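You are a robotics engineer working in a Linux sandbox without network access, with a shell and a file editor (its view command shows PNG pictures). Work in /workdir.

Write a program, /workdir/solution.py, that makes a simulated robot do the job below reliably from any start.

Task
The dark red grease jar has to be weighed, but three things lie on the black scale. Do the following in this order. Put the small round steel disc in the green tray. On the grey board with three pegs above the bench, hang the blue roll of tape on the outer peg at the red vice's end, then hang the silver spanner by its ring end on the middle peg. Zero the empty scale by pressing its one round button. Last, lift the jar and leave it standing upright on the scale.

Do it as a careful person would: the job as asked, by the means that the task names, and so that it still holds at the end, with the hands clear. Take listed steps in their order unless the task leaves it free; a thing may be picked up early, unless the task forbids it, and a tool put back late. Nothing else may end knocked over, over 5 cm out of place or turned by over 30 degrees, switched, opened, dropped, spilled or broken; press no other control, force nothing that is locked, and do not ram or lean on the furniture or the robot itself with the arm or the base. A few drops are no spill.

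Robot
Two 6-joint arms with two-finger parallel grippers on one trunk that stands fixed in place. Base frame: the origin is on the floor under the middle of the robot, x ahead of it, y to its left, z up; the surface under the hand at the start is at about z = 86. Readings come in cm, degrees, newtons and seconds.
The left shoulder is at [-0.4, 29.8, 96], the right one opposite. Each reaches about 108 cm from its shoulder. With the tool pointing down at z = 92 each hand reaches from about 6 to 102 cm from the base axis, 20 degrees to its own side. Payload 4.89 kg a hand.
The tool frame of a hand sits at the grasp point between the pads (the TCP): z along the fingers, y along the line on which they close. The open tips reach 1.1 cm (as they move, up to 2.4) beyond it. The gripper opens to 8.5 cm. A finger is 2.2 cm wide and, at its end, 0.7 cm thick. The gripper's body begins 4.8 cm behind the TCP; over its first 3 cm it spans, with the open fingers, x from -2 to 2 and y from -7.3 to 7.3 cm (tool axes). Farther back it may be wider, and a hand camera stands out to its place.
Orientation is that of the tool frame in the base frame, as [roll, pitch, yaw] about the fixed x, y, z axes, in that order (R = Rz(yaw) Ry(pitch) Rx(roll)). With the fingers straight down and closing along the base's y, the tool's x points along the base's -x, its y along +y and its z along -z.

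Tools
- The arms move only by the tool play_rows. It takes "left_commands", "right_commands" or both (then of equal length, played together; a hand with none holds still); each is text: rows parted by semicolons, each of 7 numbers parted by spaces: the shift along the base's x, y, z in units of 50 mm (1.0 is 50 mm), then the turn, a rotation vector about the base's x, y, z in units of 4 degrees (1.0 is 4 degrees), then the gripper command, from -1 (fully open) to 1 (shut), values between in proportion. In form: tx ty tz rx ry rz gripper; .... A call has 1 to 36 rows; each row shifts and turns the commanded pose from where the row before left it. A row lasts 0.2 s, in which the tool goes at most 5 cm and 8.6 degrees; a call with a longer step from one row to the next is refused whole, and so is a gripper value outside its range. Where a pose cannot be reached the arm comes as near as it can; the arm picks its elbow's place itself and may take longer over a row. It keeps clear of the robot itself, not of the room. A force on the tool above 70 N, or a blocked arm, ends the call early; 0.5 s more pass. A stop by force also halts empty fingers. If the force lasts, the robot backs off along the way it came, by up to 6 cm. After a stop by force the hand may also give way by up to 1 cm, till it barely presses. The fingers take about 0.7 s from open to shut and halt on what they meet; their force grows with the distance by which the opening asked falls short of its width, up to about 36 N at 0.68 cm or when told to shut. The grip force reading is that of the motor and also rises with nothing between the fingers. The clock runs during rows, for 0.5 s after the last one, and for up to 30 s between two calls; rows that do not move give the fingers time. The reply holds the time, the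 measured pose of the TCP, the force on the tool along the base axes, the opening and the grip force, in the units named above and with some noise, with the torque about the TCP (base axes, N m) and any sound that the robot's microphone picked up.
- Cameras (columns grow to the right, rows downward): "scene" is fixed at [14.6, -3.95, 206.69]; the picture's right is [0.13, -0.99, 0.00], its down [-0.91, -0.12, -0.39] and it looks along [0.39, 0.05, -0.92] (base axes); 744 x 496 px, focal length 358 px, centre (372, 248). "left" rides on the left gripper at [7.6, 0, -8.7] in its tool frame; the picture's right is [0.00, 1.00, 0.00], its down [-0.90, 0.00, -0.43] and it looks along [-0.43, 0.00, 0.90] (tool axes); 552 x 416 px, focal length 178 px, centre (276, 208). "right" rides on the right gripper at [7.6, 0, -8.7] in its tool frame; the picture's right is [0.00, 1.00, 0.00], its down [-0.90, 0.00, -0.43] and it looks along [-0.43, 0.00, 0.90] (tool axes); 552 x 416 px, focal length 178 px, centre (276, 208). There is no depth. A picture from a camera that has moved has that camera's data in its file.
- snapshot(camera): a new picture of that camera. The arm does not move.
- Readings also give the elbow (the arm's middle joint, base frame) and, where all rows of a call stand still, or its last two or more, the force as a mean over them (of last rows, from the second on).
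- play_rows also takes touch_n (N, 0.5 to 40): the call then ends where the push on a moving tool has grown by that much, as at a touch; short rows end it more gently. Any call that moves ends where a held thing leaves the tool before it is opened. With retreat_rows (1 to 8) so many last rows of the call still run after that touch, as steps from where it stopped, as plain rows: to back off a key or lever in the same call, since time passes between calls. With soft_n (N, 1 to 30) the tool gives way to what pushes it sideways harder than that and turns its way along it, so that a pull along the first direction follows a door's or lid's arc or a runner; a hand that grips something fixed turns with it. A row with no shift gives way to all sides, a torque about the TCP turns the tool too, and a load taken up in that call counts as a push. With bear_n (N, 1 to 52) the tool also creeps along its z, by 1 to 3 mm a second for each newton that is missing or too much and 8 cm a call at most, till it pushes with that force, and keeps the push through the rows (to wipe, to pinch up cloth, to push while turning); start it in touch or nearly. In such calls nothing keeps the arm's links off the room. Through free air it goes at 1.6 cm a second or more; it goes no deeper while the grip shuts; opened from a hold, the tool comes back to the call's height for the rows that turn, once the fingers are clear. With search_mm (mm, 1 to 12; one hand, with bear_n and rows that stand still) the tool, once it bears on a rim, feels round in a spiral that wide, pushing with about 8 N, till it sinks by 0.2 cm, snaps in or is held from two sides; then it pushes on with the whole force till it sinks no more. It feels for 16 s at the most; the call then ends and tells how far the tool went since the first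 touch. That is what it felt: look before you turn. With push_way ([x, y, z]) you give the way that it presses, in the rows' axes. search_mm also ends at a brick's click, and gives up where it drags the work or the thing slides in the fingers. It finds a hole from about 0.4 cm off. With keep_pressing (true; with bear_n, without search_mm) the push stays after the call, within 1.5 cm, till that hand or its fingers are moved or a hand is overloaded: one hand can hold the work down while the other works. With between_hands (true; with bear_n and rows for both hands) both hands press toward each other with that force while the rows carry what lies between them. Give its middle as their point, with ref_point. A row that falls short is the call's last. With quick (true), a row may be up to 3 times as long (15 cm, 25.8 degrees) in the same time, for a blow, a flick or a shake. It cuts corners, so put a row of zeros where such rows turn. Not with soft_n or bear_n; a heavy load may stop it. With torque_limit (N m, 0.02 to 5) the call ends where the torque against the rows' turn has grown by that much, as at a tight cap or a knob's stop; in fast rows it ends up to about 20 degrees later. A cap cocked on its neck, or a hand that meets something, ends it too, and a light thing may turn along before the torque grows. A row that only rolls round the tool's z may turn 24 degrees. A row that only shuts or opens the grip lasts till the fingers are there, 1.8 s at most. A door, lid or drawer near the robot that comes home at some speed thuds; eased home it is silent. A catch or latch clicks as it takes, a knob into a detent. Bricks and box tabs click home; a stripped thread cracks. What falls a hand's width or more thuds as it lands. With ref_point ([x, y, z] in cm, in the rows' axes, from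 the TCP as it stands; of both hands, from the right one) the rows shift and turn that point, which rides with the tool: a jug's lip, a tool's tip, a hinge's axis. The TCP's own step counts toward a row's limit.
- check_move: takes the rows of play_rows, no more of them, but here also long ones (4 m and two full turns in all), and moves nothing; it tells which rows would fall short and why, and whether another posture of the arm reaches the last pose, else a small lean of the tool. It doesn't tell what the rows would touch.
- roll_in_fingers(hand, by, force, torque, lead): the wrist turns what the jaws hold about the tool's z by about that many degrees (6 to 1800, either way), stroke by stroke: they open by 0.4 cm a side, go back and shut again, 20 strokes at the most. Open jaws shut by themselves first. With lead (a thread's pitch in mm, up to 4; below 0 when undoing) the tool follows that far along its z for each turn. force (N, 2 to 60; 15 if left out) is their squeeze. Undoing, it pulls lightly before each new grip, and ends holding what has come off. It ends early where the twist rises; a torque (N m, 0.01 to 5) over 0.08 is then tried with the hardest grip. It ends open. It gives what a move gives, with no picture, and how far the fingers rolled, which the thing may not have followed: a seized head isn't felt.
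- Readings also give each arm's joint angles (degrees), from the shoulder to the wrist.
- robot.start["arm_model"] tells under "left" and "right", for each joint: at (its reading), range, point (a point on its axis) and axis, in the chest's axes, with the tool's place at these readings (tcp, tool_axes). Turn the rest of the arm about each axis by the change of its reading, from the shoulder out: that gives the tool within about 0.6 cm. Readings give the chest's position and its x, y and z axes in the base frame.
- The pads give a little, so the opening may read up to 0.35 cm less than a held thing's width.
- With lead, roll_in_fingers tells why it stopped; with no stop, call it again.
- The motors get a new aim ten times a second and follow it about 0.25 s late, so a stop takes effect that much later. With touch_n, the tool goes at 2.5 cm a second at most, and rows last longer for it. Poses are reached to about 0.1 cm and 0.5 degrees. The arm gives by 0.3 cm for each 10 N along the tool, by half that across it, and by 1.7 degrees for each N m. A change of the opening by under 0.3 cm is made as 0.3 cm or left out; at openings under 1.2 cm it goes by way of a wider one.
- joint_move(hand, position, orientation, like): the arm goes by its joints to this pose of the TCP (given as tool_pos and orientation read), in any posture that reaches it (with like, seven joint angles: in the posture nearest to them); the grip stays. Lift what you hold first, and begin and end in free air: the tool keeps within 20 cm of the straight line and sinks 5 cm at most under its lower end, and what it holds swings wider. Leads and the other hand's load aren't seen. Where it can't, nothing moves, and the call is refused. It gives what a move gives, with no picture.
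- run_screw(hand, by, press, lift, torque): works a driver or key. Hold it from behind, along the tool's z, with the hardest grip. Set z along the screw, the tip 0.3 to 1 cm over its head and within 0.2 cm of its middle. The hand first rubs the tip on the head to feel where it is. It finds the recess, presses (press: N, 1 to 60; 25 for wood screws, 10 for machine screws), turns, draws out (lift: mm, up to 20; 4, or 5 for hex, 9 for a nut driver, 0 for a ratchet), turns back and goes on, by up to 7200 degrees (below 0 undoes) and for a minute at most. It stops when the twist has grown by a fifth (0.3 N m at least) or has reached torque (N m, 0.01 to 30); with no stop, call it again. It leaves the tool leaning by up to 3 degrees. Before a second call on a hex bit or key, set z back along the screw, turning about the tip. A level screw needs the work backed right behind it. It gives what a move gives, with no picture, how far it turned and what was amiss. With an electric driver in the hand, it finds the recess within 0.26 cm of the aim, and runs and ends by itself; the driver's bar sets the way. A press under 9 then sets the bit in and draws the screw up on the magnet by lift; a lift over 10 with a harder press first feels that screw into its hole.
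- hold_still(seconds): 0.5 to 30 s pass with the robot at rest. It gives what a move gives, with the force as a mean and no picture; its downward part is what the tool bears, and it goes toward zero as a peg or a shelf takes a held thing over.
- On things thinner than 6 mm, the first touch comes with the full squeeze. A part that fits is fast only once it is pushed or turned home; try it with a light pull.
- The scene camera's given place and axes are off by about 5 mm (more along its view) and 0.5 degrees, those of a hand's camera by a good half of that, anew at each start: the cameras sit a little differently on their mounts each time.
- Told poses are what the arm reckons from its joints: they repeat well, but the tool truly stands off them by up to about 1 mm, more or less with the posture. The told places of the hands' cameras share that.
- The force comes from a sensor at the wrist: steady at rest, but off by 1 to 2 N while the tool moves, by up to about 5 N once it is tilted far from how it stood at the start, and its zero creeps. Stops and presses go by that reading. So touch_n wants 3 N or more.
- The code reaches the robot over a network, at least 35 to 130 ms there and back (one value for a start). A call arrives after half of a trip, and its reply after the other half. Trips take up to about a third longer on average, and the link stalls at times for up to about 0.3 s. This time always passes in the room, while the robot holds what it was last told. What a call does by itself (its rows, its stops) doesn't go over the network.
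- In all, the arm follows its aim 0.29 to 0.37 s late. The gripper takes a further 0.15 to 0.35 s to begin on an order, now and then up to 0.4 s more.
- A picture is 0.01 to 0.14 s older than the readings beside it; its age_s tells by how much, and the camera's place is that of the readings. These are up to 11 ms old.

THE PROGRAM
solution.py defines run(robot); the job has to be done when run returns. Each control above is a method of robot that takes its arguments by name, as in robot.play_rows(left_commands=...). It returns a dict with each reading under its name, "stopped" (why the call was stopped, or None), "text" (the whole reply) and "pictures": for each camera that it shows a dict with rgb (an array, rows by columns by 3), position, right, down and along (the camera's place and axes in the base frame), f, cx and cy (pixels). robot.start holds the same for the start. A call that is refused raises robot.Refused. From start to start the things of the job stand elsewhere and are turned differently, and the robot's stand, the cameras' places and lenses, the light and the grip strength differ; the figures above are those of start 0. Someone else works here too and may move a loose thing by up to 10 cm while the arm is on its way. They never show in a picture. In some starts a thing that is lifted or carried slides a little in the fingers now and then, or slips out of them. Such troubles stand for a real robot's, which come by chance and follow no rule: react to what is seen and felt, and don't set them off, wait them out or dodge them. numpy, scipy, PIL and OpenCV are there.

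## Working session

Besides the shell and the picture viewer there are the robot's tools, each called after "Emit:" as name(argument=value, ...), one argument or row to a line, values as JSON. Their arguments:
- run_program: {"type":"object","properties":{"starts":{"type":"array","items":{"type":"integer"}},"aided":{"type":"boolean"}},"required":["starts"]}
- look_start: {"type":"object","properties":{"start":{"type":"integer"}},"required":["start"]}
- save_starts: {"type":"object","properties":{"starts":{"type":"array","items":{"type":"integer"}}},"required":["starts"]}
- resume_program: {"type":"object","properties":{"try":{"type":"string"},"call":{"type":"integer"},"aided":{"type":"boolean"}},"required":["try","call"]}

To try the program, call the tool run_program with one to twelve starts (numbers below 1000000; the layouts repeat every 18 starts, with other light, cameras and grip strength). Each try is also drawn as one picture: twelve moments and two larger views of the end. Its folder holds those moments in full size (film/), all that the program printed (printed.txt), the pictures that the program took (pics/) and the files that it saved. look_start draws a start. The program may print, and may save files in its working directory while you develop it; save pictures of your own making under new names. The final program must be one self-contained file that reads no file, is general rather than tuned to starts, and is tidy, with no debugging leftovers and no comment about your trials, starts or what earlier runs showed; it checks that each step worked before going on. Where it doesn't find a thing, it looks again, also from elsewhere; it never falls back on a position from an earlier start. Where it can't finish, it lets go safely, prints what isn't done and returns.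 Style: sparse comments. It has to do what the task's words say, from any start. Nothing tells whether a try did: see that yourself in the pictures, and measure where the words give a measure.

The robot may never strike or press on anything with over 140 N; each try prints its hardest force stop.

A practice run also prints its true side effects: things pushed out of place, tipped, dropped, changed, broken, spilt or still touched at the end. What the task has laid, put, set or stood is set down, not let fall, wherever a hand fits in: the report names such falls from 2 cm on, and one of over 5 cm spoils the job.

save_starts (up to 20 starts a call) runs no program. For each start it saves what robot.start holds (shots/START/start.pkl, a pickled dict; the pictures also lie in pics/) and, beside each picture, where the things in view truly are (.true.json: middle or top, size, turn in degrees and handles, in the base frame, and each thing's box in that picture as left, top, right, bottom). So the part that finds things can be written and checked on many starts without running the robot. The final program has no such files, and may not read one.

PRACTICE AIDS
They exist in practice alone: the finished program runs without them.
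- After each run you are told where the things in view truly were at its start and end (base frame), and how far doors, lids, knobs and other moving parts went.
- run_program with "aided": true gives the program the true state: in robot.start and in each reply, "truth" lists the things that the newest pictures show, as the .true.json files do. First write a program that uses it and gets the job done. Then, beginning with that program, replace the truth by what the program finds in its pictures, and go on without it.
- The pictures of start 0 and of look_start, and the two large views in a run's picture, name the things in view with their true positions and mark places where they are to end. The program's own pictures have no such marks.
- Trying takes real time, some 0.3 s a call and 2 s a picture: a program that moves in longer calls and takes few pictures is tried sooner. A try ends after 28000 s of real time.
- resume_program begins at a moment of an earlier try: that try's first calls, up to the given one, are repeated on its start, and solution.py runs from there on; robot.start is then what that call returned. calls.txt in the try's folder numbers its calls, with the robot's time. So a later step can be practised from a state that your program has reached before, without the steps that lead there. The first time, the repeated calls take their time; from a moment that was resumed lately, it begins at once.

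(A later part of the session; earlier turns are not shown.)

View /tmp/a.png

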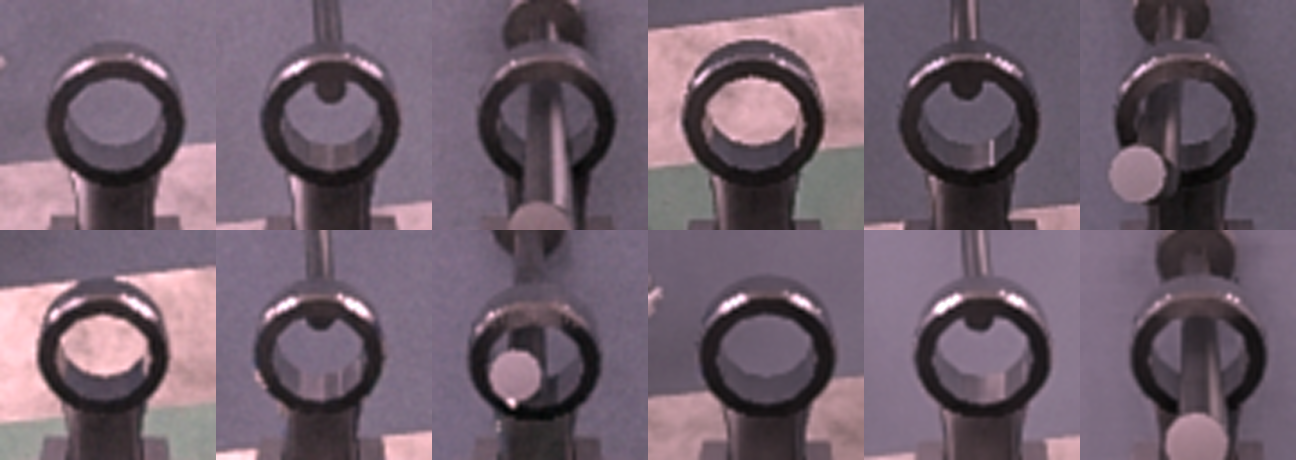

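```bash
cd /workdir && wc -l dev/p1_vision.py dev/p2_job.py dev/p3_log.py && cat dev/p1_vision.py
```

```text
  356 dev/p1_vision.py
  697 dev/p2_job.py
   64 dev/p3_log.py
 1117 total
"""Clears the scale, zeroes it and stands the grease jar on it. Lengths are in cm, angles in degrees."""
import contextlib
import copy
import functools
from collections import namedtuple

import cv2
import numpy as np
from scipy import fft, ndimage, optimize
from scipy.spatial.transform import Rotation

BENCH = 86.0
UP = np.array([0.0, 0.0, 1.0])

# Log of red/green and blue/green relative to the bench mat, and the spread allowed in each.
TINTS = {'mat': (0, 0, 0.11, 0.09), 'grey': (0.2, 0.13, 0.1, 0.1), 'blue': (-0.06, 0.57, 0.2, 0.16),
         'tan': (0.3, -0.03, 0.18, 0.17), 'maroon': (0.68, 0.19, 0.3, 0.11), 'green': (-0.33, -0.25, 0.2, 0.16),
         'red': (1.2, 0.05, 0.3, 0.15), 'board': (0.13, 0.16, 0.09, 0.08)}


# ---------------------------------------------------------------- shapes (points in a plane are complex numbers)

Term = namedtuple('Term', 'feature height points weights')
Spot = namedtuple('Spot', 'score place yaw base')


def turn(degrees):
    return np.exp(1j * np.radians(degrees))


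def xyz(place, z):
    return np.stack(np.broadcast_arrays(np.real(place), np.imag(place), z), -1).astype(float)


def flat(points):
    return points[..., 0] + 1j * points[..., 1]


def arc(radius, centre=0, start=0, end=360):
    normals = turn(np.linspace(start, end, 2 * int(4 + radius * (end - start) / 15) + 1)[1::2])
    return centre + radius * normals, normals


def line(a, b):
    count = int(3 + 3 * abs(b - a))
    return np.linspace(a, b, count) + 0j, np.full(count, 1j * (b - a) / abs(b - a))


def join(*curves):
    return tuple(np.concatenate(part) for part in zip(*curves))


def box(length, width, centre=0, corner=0.0):
    a, b = length / 2, width / 2
    return join(*(line(centre + (p + q * 1j) * way, centre + (p - q * 1j) * way)
                  for p, q, way in ((a, b - corner, 1), (a, b - corner, -1), (b, a - corner, 1j), (b, a - corner, -1j))))


def term(feature, height, weight, *curves):
    points, normals = join(*curves)
    return Term(feature, height, points, weight * (normals ** 2 if feature == 'edge' else abs(normals)) / len(points))


PAN_HEIGHT, PAN_SIZE, PAN_MIDDLE = 1.8, (21.5, 16.3), 1.8
DISPLAY_AT, BUTTON_AT = -8.3, -8.6 - 5.5j
TRAY_SIZE, TRAY_FLOOR, TRAY_RIM = (11.0, 10.0), 0.4, 3.0
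JAR_HEIGHT, JAR_RADIUS = 15.0, 5.0
RING_AT = 7.55

DISPLAY_SHAPE = [term('edge', PAN_HEIGHT, 1.0, box(2.4, 6.0))]
SCALE_SHAPE = [term('edge', PAN_HEIGHT, 0.3, box(*PAN_SIZE, corner=2)),
               term('edge', PAN_HEIGHT, 0.15, box(2.4, 6.0, DISPLAY_AT)),
               term('bright', PAN_HEIGHT, 0.1, box(1.6, 5, DISPLAY_AT)),
               term('grey', PAN_HEIGHT, 0.15, box(19.5, 14.3, corner=1), box(12, 8)),
               term('dark', PAN_HEIGHT, 0.1, box(19.5, 14.3, corner=1), box(12, 8)),
               term('mat', PAN_HEIGHT / 2, 0.2, box(25, 20, corner=3))]
BUTTON_SHAPE = [term('edge', 0.25, 0.5, arc(0.8)),
                term('bright', 0.25, 0.5, line(-0.4, 0.4), line(0.4 - 0.3j, 0.4 + 0.3j))]
TRAY_SHAPE = [term('edge', TRAY_RIM, 0.35, box(*TRAY_SIZE, corner=1)),
              term('green', TRAY_RIM, 0.45, box(9.6, 8.6), box(6, 5)),
              term('mat', TRAY_RIM / 2, 0.2, box(15, 14, corner=2))]
JAR_SHAPE = [term('edge', JAR_HEIGHT, 0.3, arc(2.0)),
             term('edge', 11.3, 0.1, arc(4.1)),
             term('maroon', JAR_HEIGHT, 0.1, arc(1.5)),
             term('maroon', 11, 0.25, arc(3.8)),
             term('maroon', 6, 0.2, arc(4.2)),
             term('maroon', JAR_HEIGHT, -0.25, arc(7.5))]
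DISC_SHAPE = [term('edge', 1.0, 0.85, arc(1.6)),
              term('edge', 1.0, -0.5, arc(1.1), arc(2.1)),
              term('bright', 1.0, 0.25, arc(1.25), arc(0.8)),
              term('blue', 1.9, -0.3, arc(2.6))]
TAPE_SHAPE = [term('edge', 1.9, 0.35, arc(2.05), arc(3.1)),
              term('blue', 1.9, 0.45, arc(2.4), arc(2.8)),
              term('tan', 1.9, 0.2, arc(1.85))]
SPANNER_SHAPE = [term('edge', 0.7, 0.35, arc(1.05, RING_AT, -140, 140), arc(0.65, RING_AT)),
                 term('edge', 0.6, 0.4, *(line(a + p * side, b + q * side) for side in (1j, -1j)
                                          for a, p, b, q in ((-5.5, 0.92, -1, 0.7), (-1, 0.7, 6.2, 0.65)))),
                 term('edge', 0.6, 0.15, arc(1.5, -7.2, 45, 120), arc(1.5, -7.2, -120, -45)),
                 term('grey', 0.6, 0.1, line(-6, 6))]


# ---------------------------------------------------------------- seeing

def mat_colour(picture):
    rgb = cv2.blur(picture['rgb'].astype(np.float32), (3, 3)).reshape(-1, 3) + 1
    lead = np.log(rgb[:, 1] ** 2 / (rgb[:, 0] * rgb[:, 2]))
    lit = rgb[:, 1] > 45
    greenish = lit & (lead > 0.65 * np.percentile(lead[lit], 92))
    return np.median(rgb[greenish], 0)


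def tint(rgb, name):
    rgb = cv2.GaussianBlur(rgb, (0, 0), 0.7)
    if name == 'dark':
        return np.clip((0.85 - rgb.max(2)) / 0.35, 0, 1)
    if name == 'bright':
        return tint(rgb, 'grey') ** 0.3 * np.clip((rgb[..., 1] - 0.6) / 0.6, 0, 1)
    red, blue, red_spread, blue_spread = TINTS[name]
    off = ((np.log(rgb[..., 0] / rgb[..., 1]) - red) / red_spread) ** 2 \
        + ((np.log(rgb[..., 2] / rgb[..., 1]) - blue) / blue_spread) ** 2
    return 1 / (1 + off ** 3)


def edges(rgb):
    """Edge normals at twice their angle, so that either contrast counts; about 1 long on a clear edge."""
    root = cv2.GaussianBlur(np.sqrt(rgb), (0, 0), 0.9)
    grey = root.mean(2, keepdims=True)
    rows, columns = np.gradient(np.dstack([grey, 2 * (root - grey)]), axis=(0, 1))
    field = ((rows + 1j * columns) ** 2).sum(2)
    strength = np.abs(field).astype(np.float32)
    return field / np.sqrt((strength + 1e-9) * (cv2.dilate(strength, np.ones((5, 5))) + 0.012 ** 2))


class View:
    """A picture and its camera. Colours are relative to the mat; `hidden` are convex bodies that block the view."""

    def __init__(self, picture, mat, hidden=()):
        self.origin = np.array(picture['position'], float)
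        self.axes = np.array([picture['down'], picture['right'], picture['along']], float)
        self.focal, self.centre = picture['f'], np.array([picture['cy'], picture['cx']]) - 0.5
        self.rgb = (picture['rgb'] / mat + 0.04).astype(np.float32)
        self.clear = np.ones(self.rgb.shape[:2], np.uint8)
        for corners in hidden:
            cv2.fillConvexPoly(self.clear, cv2.convexHull(self.pixels(corners)[:, ::-1].astype(np.int32)), 0)

    def edges(self):
        field = edges(self.rgb)
        return np.dstack([field.real, field.imag]).astype(np.float32)

    def pixels(self, points):
        local = (points - self.origin) @ self.axes.T
        return self.centre + self.focal * local[..., :2] / np.maximum(local[..., 2:], 0.01)

    def sample(self, image, points):
        at = self.pixels(points).astype(np.float32).reshape(len(points), -1, 2)
        values = cv2.remap(image, at[..., 1], at[..., 0], cv2.INTER_LINEAR, borderMode=cv2.BORDER_REPLICATE)
        seen = cv2.remap(self.clear, at[..., 1], at[..., 0], cv2.INTER_NEAREST)
        return values.reshape(points.shape[:-1] + image.shape[2:]), seen.reshape(points.shape[:-1])

    def within(self, origin, axes):
        """The same view, with its camera given in another frame."""
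        other = copy.copy(self)
        other.origin, other.axes = (self.origin - origin) @ axes, self.axes @ axes
        return other


def plan(views, feature, points):
    """A feature on a level grid of points, as a mean over the views that show them."""
    total = count = 0
    for view in views:
        rgb, seen = view.sample(view.rgb, points)
        total = total + seen * (edges(rgb) if feature == 'edge' else tint(rgb, feature))
        count = count + seen
    return total / np.maximum(count, 1)


def grid(centre, half, step):
    ticks = np.arange(-round(half / step), round(half / step) + 1) * step
    return centre + ticks[:, None] + 1j * ticks


def match(views, shape, near, radius, base, step, yaws=(0,), allowed=None):
    """The best pose, within a radius, of a shape that stands on a level surface."""
    extent = max(abs(part.points).max() for part in shape)
    cells = grid(near, radius + extent + 2 * step, step)
    maps = [plan(views, part.feature, xyz(cells, base + part.height)) for part in shape]
    size = (fft.next_fast_len(len(cells)),) * 2
    spectra = [fft.fft2(layer.astype(np.complex64), size) for layer in maps]
    valid = (abs(cells - near) <= radius) & (True if allowed is None else allowed(cells))
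    if not valid.any():
        return Spot(0.0, near, 0.0, base)

    def posed(part, yaw):
        return part.points * turn(yaw) / step, part.weights * (turn(2 * yaw) if part.feature == 'edge' else 1)

    def best_at(yaw):
        total = 0
        for part, spectrum in zip(shape, spectra):
            points, weights = posed(part, yaw)
            kernel = np.zeros(size, np.complex64)
            np.add.at(kernel, (np.rint(points.real).astype(int), np.rint(points.imag).astype(int)), weights)
            total = total + spectrum * fft.fft2(kernel).conj()
        scores = fft.ifft2(total).real[:len(cells), :len(cells)][valid]
        return scores.max(), cells[valid][scores.argmax()], yaw

    def misfit(pose):
        total = 0
        for part, layer in zip(shape, maps):
            points, weights = posed(part, pose[2] if len(yaws) > 1 else yaws[0])
            points += (pose[0] + 1j * pose[1] - cells[0, 0]) / step
            total -= (ndimage.map_coordinates(layer, [points.real, points.imag], order=1) * weights.conj()).real.sum()
        return total

    def polish(place, yaw):
        simplex = np.array([place.real, place.imag, yaw]) + np.vstack([np.zeros(3), np.diag([step, step, 1.5])])
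        fit = optimize.minimize(misfit, simplex[0], method='Nelder-Mead',
                                options=dict(initial_simplex=simplex, xatol=0.02, fatol=1e-3))
        pose = fit.x if abs(fit.x[0] + 1j * fit.x[1] - place) < 4 * step else simplex[0]
        return Spot(-misfit(pose), pose[0] + 1j * pose[1], pose[2] if len(yaws) > 1 else yaws[0], base)

    rough = sorted(map(best_at, yaws), key=lambda found: -found[0])
    return best(polish(place, yaw) for _, place, yaw in rough[:4])


def best(spots):
    return max(spots, key=lambda spot: spot.score)


def fit_outline(views, outline, start, spread):
    """Moves an outline in space until it lies on the edges in all views. Gives the score and the place."""
    place = start
    for steps in (np.linspace(-1, 1, 21) * spread, np.linspace(-0.1, 0.1, 11) * spread):
        places = place + np.stack(np.meshgrid(steps, steps, steps), -1).reshape(-1, 3)
        scores = 0
        for view in views:
            points, tangents = outline(view.origin - place)
            along = flat(view.pixels(place + points + 0.01 * tangents) - view.pixels(place + points))
            values, seen = view.sample(view.edges, places[:, None] + points)
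            scores = scores - (seen * (flat(values) * (abs(along) / along) ** 2).real).mean(1) / len(views)
        place = places[scores.argmax()]
    return scores.max(), place


def circle(centre, axis, radius, count):
    """Points and tangents of a circle whose axis lies in the x-z plane."""
    angles = np.linspace(0, 2 * np.pi, count, endpoint=False)[:, None]
    side = np.array([0.0, 1.0, 0.0])
    first = np.cross(axis, side)
    return (centre + radius * (np.cos(angles) * first + np.sin(angles) * side),
            np.cos(angles) * side - np.sin(angles) * first)


# A peg, from the end of its upturned tip.
PEG_BEND, PEG_FOOT, PEG_RADIUS = np.array([1.35, 0, -0.95]), np.array([8.1, 0, -0.95]), 0.3
PEG_SLOPE = PEG_BEND / np.linalg.norm(PEG_BEND)


def peg_outline(eye):
    def flanks(a, b, count):
        out = np.cross(b - a, eye - a)
        out *= PEG_RADIUS / np.linalg.norm(out)
        return [(np.linspace(a, b, count) + side * out, np.tile(b - a, (count, 1))) for side in (1, -1)]

    return join(circle(np.zeros(3), PEG_SLOPE, PEG_RADIUS, 20), circle(PEG_FOOT, np.array([1.0, 0, 0]), 0.9, 12),
                *flanks(0.2 * PEG_BEND, 0.9 * PEG_BEND, 6), *flanks(PEG_BEND + [0.4, 0, 0], PEG_FOOT - [2, 0, 0], 14))


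Hoop = namedtuple('Hoop', 'radii thickness lever')
TAPE_HOOP, SPANNER_HOOP = Hoop((1.72, 2.05, 3.1), 1.9, 0.0), Hoop((0.68, 1.07), 0.84, 3.75)


Hold = namedtuple('Hold', 'score middle pivot')


def fit_hoop(view, hoop, start, pivot, spread):
    """A held hoop, in the tool's axes, that has pivoted between the pads by the given angle."""
    out, _, axis = Rotation.from_euler('y', pivot, degrees=True).as_matrix().T
    half = axis * hoop.thickness / 2

    def outline(eye):
        curves = [circle(-half, axis, radius, 32) for radius in hoop.radii]
        for radius, side in ((hoop.radii[0], -1), (hoop.radii[-1], 1)):
            points, tangents = circle(half, axis, radius, 32)
            shown = side * ((eye - points) * (points - half)).sum(1) > 0
            curves.append((points[shown], tangents[shown]))
        if hoop.lever:
            shaft = np.outer(np.linspace(-1.3, -2.2, 6), out)
            curves += [(shaft + [0, y, 0], np.tile(out, (6, 1))) for y in (-0.66, 0.66)]
        return join(*curves)

    return Hold(*fit_outline([view], outline, start, spread), pivot)


def track_hoop(view, hoop, last, turns, spread):
    """How a hoop sits in the fingers now; of like fits, the one nearest to how it sat before."""
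    def reach(pivot):
        return hoop.lever * np.array([np.cos(np.radians(pivot)), 0, -np.sin(np.radians(pivot))])

    holds = [fit_hoop(view, hoop, last.middle - reach(last.pivot) + reach(pivot), pivot, spread)
             for pivot in last.pivot + np.arange(-turns, turns + 1, 4)]
    return max(holds, key=lambda hold: hold.score - 0.05 * (hold.middle - last.middle)[2] ** 2
               - 1e-4 * (hold.pivot - last.pivot) ** 2)


def text_width(view, scale):
    """How wide the writing on the scale's display is."""
    panel = match([view], DISPLAY_SHAPE, scale.place + DISPLAY_AT * turn(scale.yaw), 1.5, scale.base, 0.08, (scale.yaw,))
    across = np.linspace(-2.7, 2.7, 109)
    cells = panel.place + (np.linspace(-0.7, 0.8, 16)[:, None] + 1j * across) * turn(scale.yaw)
    shade = view.sample(view.rgb, xyz(cells, scale.base + PAN_HEIGHT))[0].mean(2)
    paper = ndimage.maximum_filter1d(shade.max(0), 15)
    ink = 1 - np.sort(shade, 0)[:3].mean(0) / paper
    return np.ptp(across[ink >= 0.5 * ink.max()]) if panel.score > 0.45 else None


def find_pegs(views):
    """The tips of three evenly spaced pegs on a board that faces the robot, from right to left, and a score."""
    step = 0.4
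    axes = np.arange(70, 115, step), np.arange(-50, 50, step), np.arange(BENCH + 30, BENCH + 62, step)
    cells = np.stack(np.meshgrid(*axes, indexing='ij'), -1).astype(np.float32)
    marks = []
    for view in views:
        back = cv2.medianBlur(np.uint8(np.clip(view.rgb * 100, 1, 255)), 21).astype(np.float32) / 100
        odd = np.clip(cv2.GaussianBlur(abs(np.log(view.rgb / back)).mean(2), (0, 0), 0.8) / 0.2, 0, 1)
        values, seen = view.sample((odd * tint(back, 'board') * (1 - tint(view.rgb, 'blue'))).astype(np.float32), cells)
        marks.append(values * seen)
    marks = np.prod(marks, 0) ** (1 / len(views))
    body = np.vstack([np.linspace(0 * PEG_BEND, PEG_BEND, 3), np.linspace(PEG_BEND, PEG_FOOT, 12)])
    collar = PEG_FOOT + [[0, 0.5, 0], [0, -0.5, 0], [0, 0, 0.5], [0, 0, -0.5]]
    air = np.vstack([body[:-3] + [0, 1.4, 0], body[:-3] - [0, 1.4, 0], [[-1.5, 0, 0.5], [-2.5, 0, -0.9]]])

    def mean_over(points):
        return sum(np.roll(marks, -np.rint(p / step).astype(int), (0, 1, 2)) for p in points) / len(points)

    single = 0.7 * mean_over(body) + 0.3 * mean_over(collar) - mean_over(air)
    loose = ndimage.maximum_filter(single, 3)
    options = []
    for gap in range(int(9 / step), int(25 / step)):
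        triple = single + np.roll(loose, gap, 1) + np.roll(loose, -gap, 1)
        options.append((triple.max() / 3, gap * step, triple.argmax()))
    score, gap, index = max(options)
    return score, cells.reshape(-1, 3)[index] + np.outer([-1, 0, 1], [0, gap, 0])


def carve(views, cells):
    """An upper bound on the height of what stands on the bench: space in front of bare mat is empty."""
    space = xyz(cells[..., None], BENCH + np.arange(23))
    empty = np.zeros(space.shape[:-1], bool)
    for view in views:
        bare = cv2.erode(cv2.medianBlur(np.uint8(tint(view.rgb, 'mat') > 0.4), 5), np.ones((5, 5)))
        empty |= np.multiply(*view.sample(bare, space)) > 0
    patches, _ = ndimage.label(ndimage.binary_opening(empty[..., 0], np.ones((3, 3))))
    mat = np.argwhere(patches == 1 + np.bincount(patches.ravel(), minlength=2)[1:].argmax())
    bench = cv2.fillConvexPoly(np.zeros(cells.shape, np.uint8), cv2.convexHull(mat[:, ::-1].astype(np.int32)), 1)
    return np.cumprod(~empty, 2).sum(2) * ndimage.binary_erosion(bench)
```

```bash
cd /workdir && sed -n 1,420p dev/p2_job.py
```

```text
# ---------------------------------------------------------------- the arms

class Setback(Exception):
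    """Something went wrong that another try may put right."""


class Slip(Setback):
    """The held thing has left the fingers."""


class Failure(Exception):
    """The job cannot be finished."""


def wrap(degrees):
    return (degrees + 180) % 360 - 180


def tool_axes(spin, lift):
    """Pointing down with the camera toward the robot, then spun about the vertical, then raised to point ahead."""
    return Rotation.from_euler('zy', [spin, -lift], degrees=True).as_matrix() @ np.diag([-1.0, 1.0, -1.0])


def tips(opening):
    """The point between the fingertips in the tool's axes; they swing forward as they shut."""
    return UP * (np.sqrt(5.715 ** 2 - (opening / 2 - 0.5) ** 2) - 3.3)


WIDE_OPEN = 8.5
CAMERA = np.array([7.6, 0.0, -8.7])


class Arm:
    def __init__(self, robot, side):
        self.robot, self.side = robot, side
        self.mat = mat_colour(robot.start['pictures'][side])
        self.foot = 6 + (42j if side == 'left' else -42j)
        self.asked, self.load, self.grip, self.clicked = WIDE_OPEN, None, None, False
        self.read(robot.start)

    def read(self, reply):
        def reading(name):
            return np.array(reply[f'{self.side}_{name}'], float)

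        self.position, self.force, self.opening = reading('tool_pos'), reading('ft_force'), float(reading('opening'))
        self.axes = Rotation.from_euler('xyz', reading('orientation'), degrees=True).as_matrix()
        self.clicked |= 'click' in reply.get('text', '').partition('heard:')[2]
        self.bearing, *_, roll = reading('joint angles')
        self.lift = np.degrees(np.arctan2(self.axes[0, 2], -self.axes[2, 2]))
        level = Rotation.from_euler('y', self.lift, degrees=True).apply(-self.axes[:, 0])
        self.spin = self.bearing - roll + wrap(np.angle(flat(level), deg=True) - self.bearing + roll)
        if self.load and ('left the tool' in (reply.get('stopped') or '') or self.opening < self.grip.width - 0.6):
            raise Slip(f'the {self.load.name} slipped out of the fingers')

    def point(self, at):
        return self.position + self.axes @ at

    def play(self, rows, **options):
        grip = 1 - 2 * self.asked / WIDE_OPEN
        text = ';'.join(' '.join(f'{value:.5f}' for value in (*row, grip)) for row in rows)
        reply = self.robot.play_rows(**{f'{self.side}_commands': text}, **options)
        self.read(reply)
        return reply['stopped']

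    def move(self, place, spin=None, lift=None, at=np.zeros(3), step=4.0, touch=None):
        """Takes the tool's point `at` straight to a place. Tells whether a touch of so many newtons ended it."""
        start = np.r_[self.point(at), self.spin, self.lift]
        goal = np.r_[place, self.spin if spin is None else spin, self.lift if lift is None else lift]
        way, angle = np.linalg.norm((goal - start)[:3]), np.linalg.norm((goal - start)[3:])
        count = 1 + int(max(way / step, angle / 7, (way + np.radians(angle) * np.linalg.norm(at)) / 4.2))
        poses = np.linspace(start, goal, count + 1)[1:]
        for first in range(0, count, 36):
            rows, position, axes = [], self.position, self.axes
            for pose in poses[first:first + 36]:
                next_axes = tool_axes(*pose[3:])
                shift = pose[:3] - next_axes @ at - position
                twist = Rotation.from_matrix(next_axes @ axes.T).as_rotvec(degrees=True)
                shift *= min(1, 4.9 / (np.linalg.norm(shift) + 1e-9))
                twist *= min(1, 8.4 / (np.linalg.norm(twist) + 1e-9))
                rows.append(np.r_[shift / 5, twist / 4])
                position, axes = position + shift, Rotation.from_rotvec(twist, degrees=True).as_matrix() @ axes
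            stopped = self.play(rows, **({'touch_n': touch} if touch else {}))
            if stopped and not touch:
                raise Setback(f'the {self.side} arm was stopped on its way')
            if stopped:
                break
        if np.abs(goal[3:] - [self.spin, self.lift]).max() < 1.5:
            self.spin, self.lift = goal[3:]
        return bool(stopped)

    def shift(self, by, **options):
        return self.move(self.position + by, **options)

    def roll(self, spin):
        count = 1 + int(abs(spin - self.spin) / 20)
        if self.play([np.r_[0, 0, 0, self.axes[:, 2] * (self.spin - spin) / count / 4]] * count):
            raise Setback(f'the {self.side} hand was stopped while turning')

    def lower(self, least, most, force=3.0, step=0.1):
        """Sinks gently till it touches. Tells whether that was after a way between the two given."""
        top = self.position
        for _ in range(2):
            if not self.move(top - most * UP, step=step, touch=force):
                return False
            if top[2] - self.position[2] >= least:
                return True
        return False

    def set_opening(self, width):
        self.load = None
        if width != self.asked:
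            self.asked = width
            self.play([np.zeros(6)])

    def rest(self, seconds):
        self.read(self.robot.hold_still(seconds=seconds))

    def view(self, picture=None):
        picture = picture or self.robot.snapshot(camera=self.side)['pictures'][self.side]
        half, tip = self.opening / 2, tips(self.opening)[2]
        pad = 1.4, [(half - 0.3, tip + 0.3), (half + 1.1, tip + 0.3), (half - 0.3, tip - 3.8), (half + 2.2, tip - 3.8)]
        links = 1.9, [(half - 0.4, tip - 3.9), (half + 2.4, tip - 3.9), (7, -6.5), (1, -5.5), (5, -9)]
        palm = 2.5, [(-4, -5.5), (4, -5.5), (-4, -9), (4, -9)]
        bodies = [np.array([(x, side * y, z) for x in (-depth, depth) for y, z in corners])
                  for depth, corners in (pad, links, palm) for side in (1, -1)]
        return View(picture, self.mat, [self.position + body @ self.axes.T for body in bodies])

    def parts(self, opening):
        """The hand and its load as rows of x, y, z in the tool's axes, a radius, and the reach below that point."""
        half, tip = opening / 2, tips(opening)[2]
        parts = [(0, 0, -9, 4.2, 4.2), (0, 0, -15, 4.5, 4.5), (0, 0, -24, 7, 7), (8.2, 0, -9.5, 2, 2), (-4.5, 0, -9.5, 1.5, 1.5)]
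        for side in (1, -1):
            parts += [(x, side * (half + 0.4), tip, 0.45, 0) for x in (-0.7, 0, 0.7)]
            parts += [(0, side * (half + 1.2), tip - 4.5, 1.6, 1.6), (0, side * 5.3, -6.3, 2, 1.5)]
        if self.load:
            parts += [(x - self.grip.offset, 0, tip + self.grip.height, self.load.radius, 0) for x in self.load.spine]
        return np.array(parts)

    def spare_reach(self, position, axes):
        wrist = position - 24.2 * axes[:, 2]
        out = np.sqrt(max(abs(flat(wrist) - self.foot) ** 2 - 13.4 ** 2, 0))
        return 80.5 - np.hypot(out - 10 * abs(axes[2, 2]), wrist[2] - 96)

    def park(self):
        self.shift(UP * max(0, BENCH + 32 - self.position[2]))
        self.move(xyz(self.foot + 24, BENCH + 49), 0, 0)


# ---------------------------------------------------------------- the things

# The fingertips' height over the thing's underside, and their offset along it from its middle.
Grip = namedtuple('Grip', 'width opening height offset')


class Thing:
    def __init__(self, name, shape, pixel, yaws, score, height, radius=0.0, grip=None, spine=(0.0,)):
        self.name, self.shape, self.pixel, self.yaws, self.score = name, shape, pixel, yaws, score
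        self.height, self.radius, self.grip, self.spine = height, radius, grip, np.array(spine)


SCALE = Thing('scale', SCALE_SHAPE, 0.22, range(-180, 180, 6), 0.54, PAN_HEIGHT)
TRAY = Thing('tray', TRAY_SHAPE, 0.25, range(0, 180, 8), 0.58, TRAY_RIM)
JAR = Thing('jar', JAR_SHAPE, 0.16, (0,), 0.52, JAR_HEIGHT, JAR_RADIUS, Grip(4.0, 7.0, 13.5, 0))
DISC = Thing('disc', DISC_SHAPE, 0.13, (0,), 0.72, 1.0, 1.6, Grip(3.17, 4.8, 0.1, 0))
TAPE = Thing('tape', TAPE_SHAPE, 0.13, (0,), 0.6, 1.9, 3.1, Grip(6.1, 7.8, 0.15, 0))
SPANNER = Thing('spanner', SPANNER_SHAPE, 0.14, range(-180, 180, 3), 0.55, 0.9, 1.2, Grip(1.34, 3.2, 0, 0), np.linspace(-7.5, 7.5, 11))
DEEP_GRIP = Grip(1.34, 3.2, 0.35 - PAN_HEIGHT, RING_AT - SPANNER_HOOP.lever)

# The way of a hoop's middle from the peg's tip, with the hoop's lift; and how far it then sinks onto the peg.
Hanging = namedtuple('Hanging', 'hoop route sink below release yaws score')
HANGING = {
    TAPE: Hanging(TAPE_HOOP, np.array([(-2.2, 0, -0.45, 82), (3.6, 0, -0.45, 84)]), (0.9, 2.9), 1.4, WIDE_OPEN, (0,), 0.35),
    SPANNER: Hanging(SPANNER_HOOP, np.array([(*(-1.7 * PEG_SLOPE), 55), (*(0.8 * PEG_SLOPE), 55), (1.35, 0, -0.9, 72),
                                             (2.1, 0, -0.95, 82), (3.9, 0, -0.95, 84)]),
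                     (-0.3, 1.2), 7.9, 3.5, range(-15, 16, 3), 0.33)}
BOARD_SPIN = 173
BOARD_AXES = np.array([[0.0, 0.0, -1.0], [0.0, 1.0, 0.0], [1.0, 0.0, 0.0]])
STANCES = [(spin, 0) for spin in range(-90, 91, 10)] + [(0, 25), (0, 38)]
WORKSPACE = grid(60, 52, 1.0)
TRIES = 9


def inside(spot, size, places, margin=0.0):
    local = (places - spot.place) / turn(spot.yaw)
    return (abs(local.real) < size[0] / 2 + margin) & (abs(local.imag) < size[1] / 2 + margin)


def bumps(thing, spot):
    """A thing as upright cylinders: rows of x, y, radius and top."""
    if thing is SCALE:
        pieces = [(box(*PAN_SIZE, corner=1)[0][::3], 0.4, PAN_HEIGHT), (grid(0, 6, 6).ravel(), 2, PAN_HEIGHT),
                  (BUTTON_AT, 0.8, PAN_HEIGHT + 0.25)]
    elif thing is TRAY:
        pieces = [(box(*TRAY_SIZE)[0][::2], 0.25, TRAY_RIM)]
    elif thing is JAR:
        pieces = [(0j, 5.3, 11.5), (0j, 3.6, 13.5), (0j, 2.3, JAR_HEIGHT)]
    else:
        pieces = [(thing.spine, thing.radius, thing.height)]
    return np.array([(place.real, place.imag, radius, spot.base + top) for places, radius, top in pieces
                     for place in np.atleast_1d(spot.place + places * turn(spot.yaw))])


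def gaps(parts, position, axes, columns):
    """The level and the upright gap between each part of a hand and each cylinder."""
    centres = position + parts[:, :3] @ axes.T
    level = abs(flat(centres)[:, None] - flat(columns)) - parts[:, 3:4] - columns[:, 2]
    return level, (centres[:, 2] - parts[:, 4])[:, None] - columns[:, 3]


# ---------------------------------------------------------------- the job

class Job:
    def __init__(self, robot):
        self.robot = robot
        self.left, self.right = Arm(robot, 'left'), Arm(robot, 'right')
        self.scene_mat = mat_colour(robot.start['pictures']['scene'])
        self.heights = np.zeros(WORKSPACE.shape)
        self.where, self.pegs, self.front = {}, {}, np.inf
        self.setbacks = 0

    # ------------------------------------------------------------ knowing the room

    def survey(self):
        pictures = self.robot.start['pictures']
        views = [View(pictures['scene'], self.scene_mat)] + [arm.view(pictures[arm.side]) for arm in self.arms]
        guesses = {thing: match(views, thing.shape, 58, 52, BENCH, 0.4, thing.yaws) for thing in (SCALE, TRAY, JAR)}
        self.left.park()
        arm = self.right
        for x, y, z, lift in ((60, -24, 138, 60), (60, 4, 138, 60), (62, -18, 130, 80), (62, 16, 130, 80), (56, -6, 146, 70)):
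            arm.move([x, y, z], BOARD_SPIN, lift)
            views.append(arm.view())
            score, pegs = find_pegs(views[-2:]) if len(views) > 4 else (0, None)
            if score > 0.4:
                break
        else:
            raise Failure('the three pegs were not found')
        red = plan(views, 'red', xyz(WORKSPACE, BENCH + 5))
        vice = [(red * np.exp(-abs(WORKSPACE - flat(peg)) / 12)).sum() for peg in pegs[::2]]
        if max(vice) < 2 * min(vice) + 1:
            raise Failure('the red vice was not found')
        self.pegs = {SPANNER: self.measure_peg(pegs[1]), TAPE: self.measure_peg(pegs[2 * np.argmax(vice)])}
        self.front = min(peg[0] for peg in self.pegs.values())
        self.leave_board(arm)
        for y in (-24, 8):
            arm.move([self.front - 30, y, BENCH + 32], BOARD_SPIN, 25)
            views.append(arm.view())
        self.heights = carve(views, WORKSPACE)
        for thing, guess in guesses.items():
            self.note(thing, guess)

    @property
    def arms(self):
        return self.left, self.right

    def measure_peg(self, guess):
        """Seen with the hand turned as it will be for hanging, so that the camera's mounting error drops out."""
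        arm, views = self.right, []
        for offset in ((-4, 6, 0), (-4, -6, 0), (-6, 4, 3), (-6, -4, -2)):
            arm.move(guess + offset, BOARD_SPIN, 55, at=CAMERA + 10.7 * UP)
            arm.rest(0.5)
            views.append(arm.view())
            if len(views) > 1:
                score, peg = fit_outline(views, peg_outline, guess, 1.4)
                if score > 0.45:
                    return fit_outline(views, peg_outline, peg, 0.4)[1]
        raise Failure('a peg could not be made out from close by')

    def note(self, thing, spot):
        self.where[thing] = spot
        size = {SCALE: PAN_SIZE, TRAY: TRAY_SIZE, JAR: (10, 10)}.get(thing)
        if size and spot.score >= thing.score:
            self.heights[inside(spot, size, WORKSPACE, 2.5)] = 0

    def spot(self, thing, view, near, radius, yaws=None):
        def on_scale(places):
            return inside(self.where[SCALE], PAN_SIZE, places)

        surfaces = [(BENCH, None)] if thing in (SCALE, TRAY) else \
            [(BENCH + PAN_HEIGHT, on_scale), (BENCH, lambda places: ~on_scale(places))]
        return best(match([view], thing.shape, near, radius, base, thing.pixel, yaws or thing.yaws, allowed)
                    for base, allowed in surfaces)

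    def still_there(self, thing, view, radius):
        """The thing where it was last seen, give or take the radius, or None."""
        last = self.where[thing]
        yaws = [last.yaw + 3 * k for k in range(-2, 3)] if len(thing.yaws) > 1 else thing.yaws
        seen = match([view], thing.shape, last.place, radius + 0.5, last.base, thing.pixel, yaws)
        return seen if seen.score >= 0.85 * thing.score and abs(seen.place - last.place) <= radius else None

    def scene(self):
        return View(self.robot.snapshot(camera='scene')['pictures']['scene'], self.scene_mat)

    def glance(self, *views):
        """Keeps track of the jar and the tray, which stand in the hand's way."""
        for thing in (JAR, TRAY):
            seen = best(self.spot(thing, view, self.where[thing].place, 13) for view in views)
            if seen.score >= thing.score and abs(seen.place - self.where[thing].place) > 2.5:
                self.note(thing, seen)

    def search_places(self, thing):
        last = self.where.get(thing, self.where[SCALE]).place
        yield last
        hint = best(match([self.scene()], thing.shape, 58, 52, base, 0.3, thing.yaws) for base in (BENCH, BENCH + PAN_HEIGHT))
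        if hint.score >= 0.8 * thing.score:
            yield hint.place
        stations = [x + 1j * y for x in np.linspace(28, self.front - 6, 5) for y in (-32, -12, 8, 28)]
        yield from sorted(stations, key=lambda place: abs(place - last))

    def find(self, arm, thing):
        """Looks from straight above where the thing was, then farther and farther off."""
        distance = {SCALE: 32, JAR: 37}.get(thing, 26)
        for place in self.search_places(thing):
            for _ in range(3):
                view = self.look(arm, place, distance)
                seen = self.spot(thing, view, place, 15)
                centred, place = abs(seen.place - place) < (2 if thing is JAR else 6), seen.place
                if centred and seen.score >= thing.score:
                    self.note(thing, seen)
                    return view
                if centred or seen.score < 0.75 * thing.score:
                    break
        raise Failure(f'the {thing.name} was not found')

    # ------------------------------------------------------------ getting about

    def columns(self, skip=()):
        tops = ndimage.grey_dilation(self.heights * ndimage.binary_opening(self.heights > 0, np.ones((3, 3))), 3)[::2, ::2]
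        fixed = np.c_[xyz(WORKSPACE[::2, ::2][tops > 0], 1.5), BENCH + tops[tops > 0]]
        return np.vstack([fixed] + [bumps(thing, spot) for thing, spot in self.where.items() if thing not in skip])

    def spare(self, arm, position, axes):
        """Below zero where the arm falls short, or its wrist could rise into the pegs."""
        return min(arm.spare_reach(position, axes), self.front - 9 - (position - 24.2 * axes[:, 2])[0])

    def crowding(self, arm, place, spin, lift, opening, columns):
        """How little room the hand has with its fingertips at a place."""
        axes = tool_axes(spin, lift)
        position = place - axes @ tips(opening)
        room = np.maximum(*gaps(arm.parts(opening), position, axes, columns[columns[:, 3] > place[2] - 0.05])).min(1, initial=1.5)
        return ((1.5 - room) ** 2).sum() + 1e3 * max(0, -self.spare(arm, position + 5 * UP, axes))

    def stance(self, arm, place, opening, options, skip=()):
        """Of the given spins and lifts, the one that leaves the hand most room."""
        columns = self.columns(skip)
        return min(options, key=lambda option: self.crowding(arm, place, *option, opening, columns)
                   + 0.002 * abs(option[0]) + 0.6 * option[1])

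    def rise_needed(self, arm, poses, at, skip):
        columns, parts, rise = self.columns((arm.load, *skip)), arm.parts(arm.opening), 0.0
        for *place, spin, lift in poses:
            axes = tool_axes(spin, lift)
            level, upright = gaps(parts, place - axes @ at, axes, columns)
            rise = max(rise, (1.3 - upright)[level < 1.3].max(initial=0))
        return rise

    def leave_board(self, arm):
        if arm.position[0] > self.front - 16:
            arm.shift([self.front - 16 - arm.position[0], 0, 0])

    def travel(self, arm, place, spin, lift, at, skip=()):
        """Up, across and down, no higher than what stands on the way asks for."""
        goal = np.r_[place, spin, lift]
        if arm.lift > 45:
            self.leave_board(arm)
            arm.move([min(place[0], self.front - 22), place[1], BENCH + 28 - (tool_axes(spin, lift) @ (tips(0) - at))[2]], spin, lift, at)
        start = np.r_[arm.point(at), arm.spin, arm.lift]
        poses = np.linspace(start, goal, 25)
        poses[:, 2] = max(start[2], goal[2])
        poses[:, 2] += self.rise_needed(arm, poses, at, skip)
        if poses[0, 2] > start[2] + 0.3:
            arm.move(poses[0, :3], at=at, step=2)
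        arm.move(poses[-1, :3], spin, lift, at, step=2.5 if arm.load else 4)
        tight = self.rise_needed(arm, [goal], at, skip) > 1.3
        if poses[-1, 2] > goal[2] + 0.3 and arm.move(place, spin, lift, at, *((0.5, 8) if tight else (2.5,))):
            raise Setback('the hand met something on its way down')

    def look(self, arm, place, distance):
        at, target = CAMERA + distance * UP, xyz(place, BENCH)

        def pose(spin, lift):
            return target + UP * self.rise_needed(arm, [(*target, spin, lift)], at, ())

        def shortfall(option):
            axes = tool_axes(*option)
            return max(0, -self.spare(arm, pose(*option) - axes @ at, axes))

        spin, lift = min([(0, 0), (0, 15), (0, 25), (0, 38)], key=shortfall)
        self.travel(arm, pose(spin, lift), spin, lift, at)
        return arm.view()

    # ------------------------------------------------------------ picking up and setting down

    def grip_point(self, thing, grip):
        spot = self.where[thing]
        return xyz(spot.place + grip.offset * turn(spot.yaw), spot.base + grip.height)

    def ring_spin(self, arm, yaw):
        """With the spanner's ring under the camera, within the wrist's range."""
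        return arm.bearing + np.clip(wrap(yaw + 180 - arm.bearing), -170, 170)

    def stances(self, arm, thing):
        return [(self.ring_spin(arm, self.where[thing].yaw), lift) for lift in (0, 15, 25)] if thing is SPANNER else STANCES

    def pick(self, arm, thing):
        self.glance(self.find(arm, thing), self.scene())
        self.grasp(arm, thing, thing.grip)

    def grasp(self, arm, thing, grip):
        """Comes down in stages, looking at each whether the thing is still there, and shuts the fingers on it."""
        place, to_surface = self.grip_point(thing, grip), abs(grip.height) < 0.5
        spin, lift = self.stance(arm, place, grip.opening, self.stances(arm, thing), (thing,))
        arm.set_opening(grip.opening)
        at, above = tips(grip.opening if to_surface else grip.width), thing.height - grip.height + 1.0
        self.travel(arm, place + (above + 3.5) * UP, spin, lift, at)
        for leeway, height in ((1.4, above), (0.6, 0.6 * to_surface)):
            seen = self.still_there(thing, arm.view(), leeway)
            if seen is None:
                raise Setback(f'the {thing.name} has moved')
```

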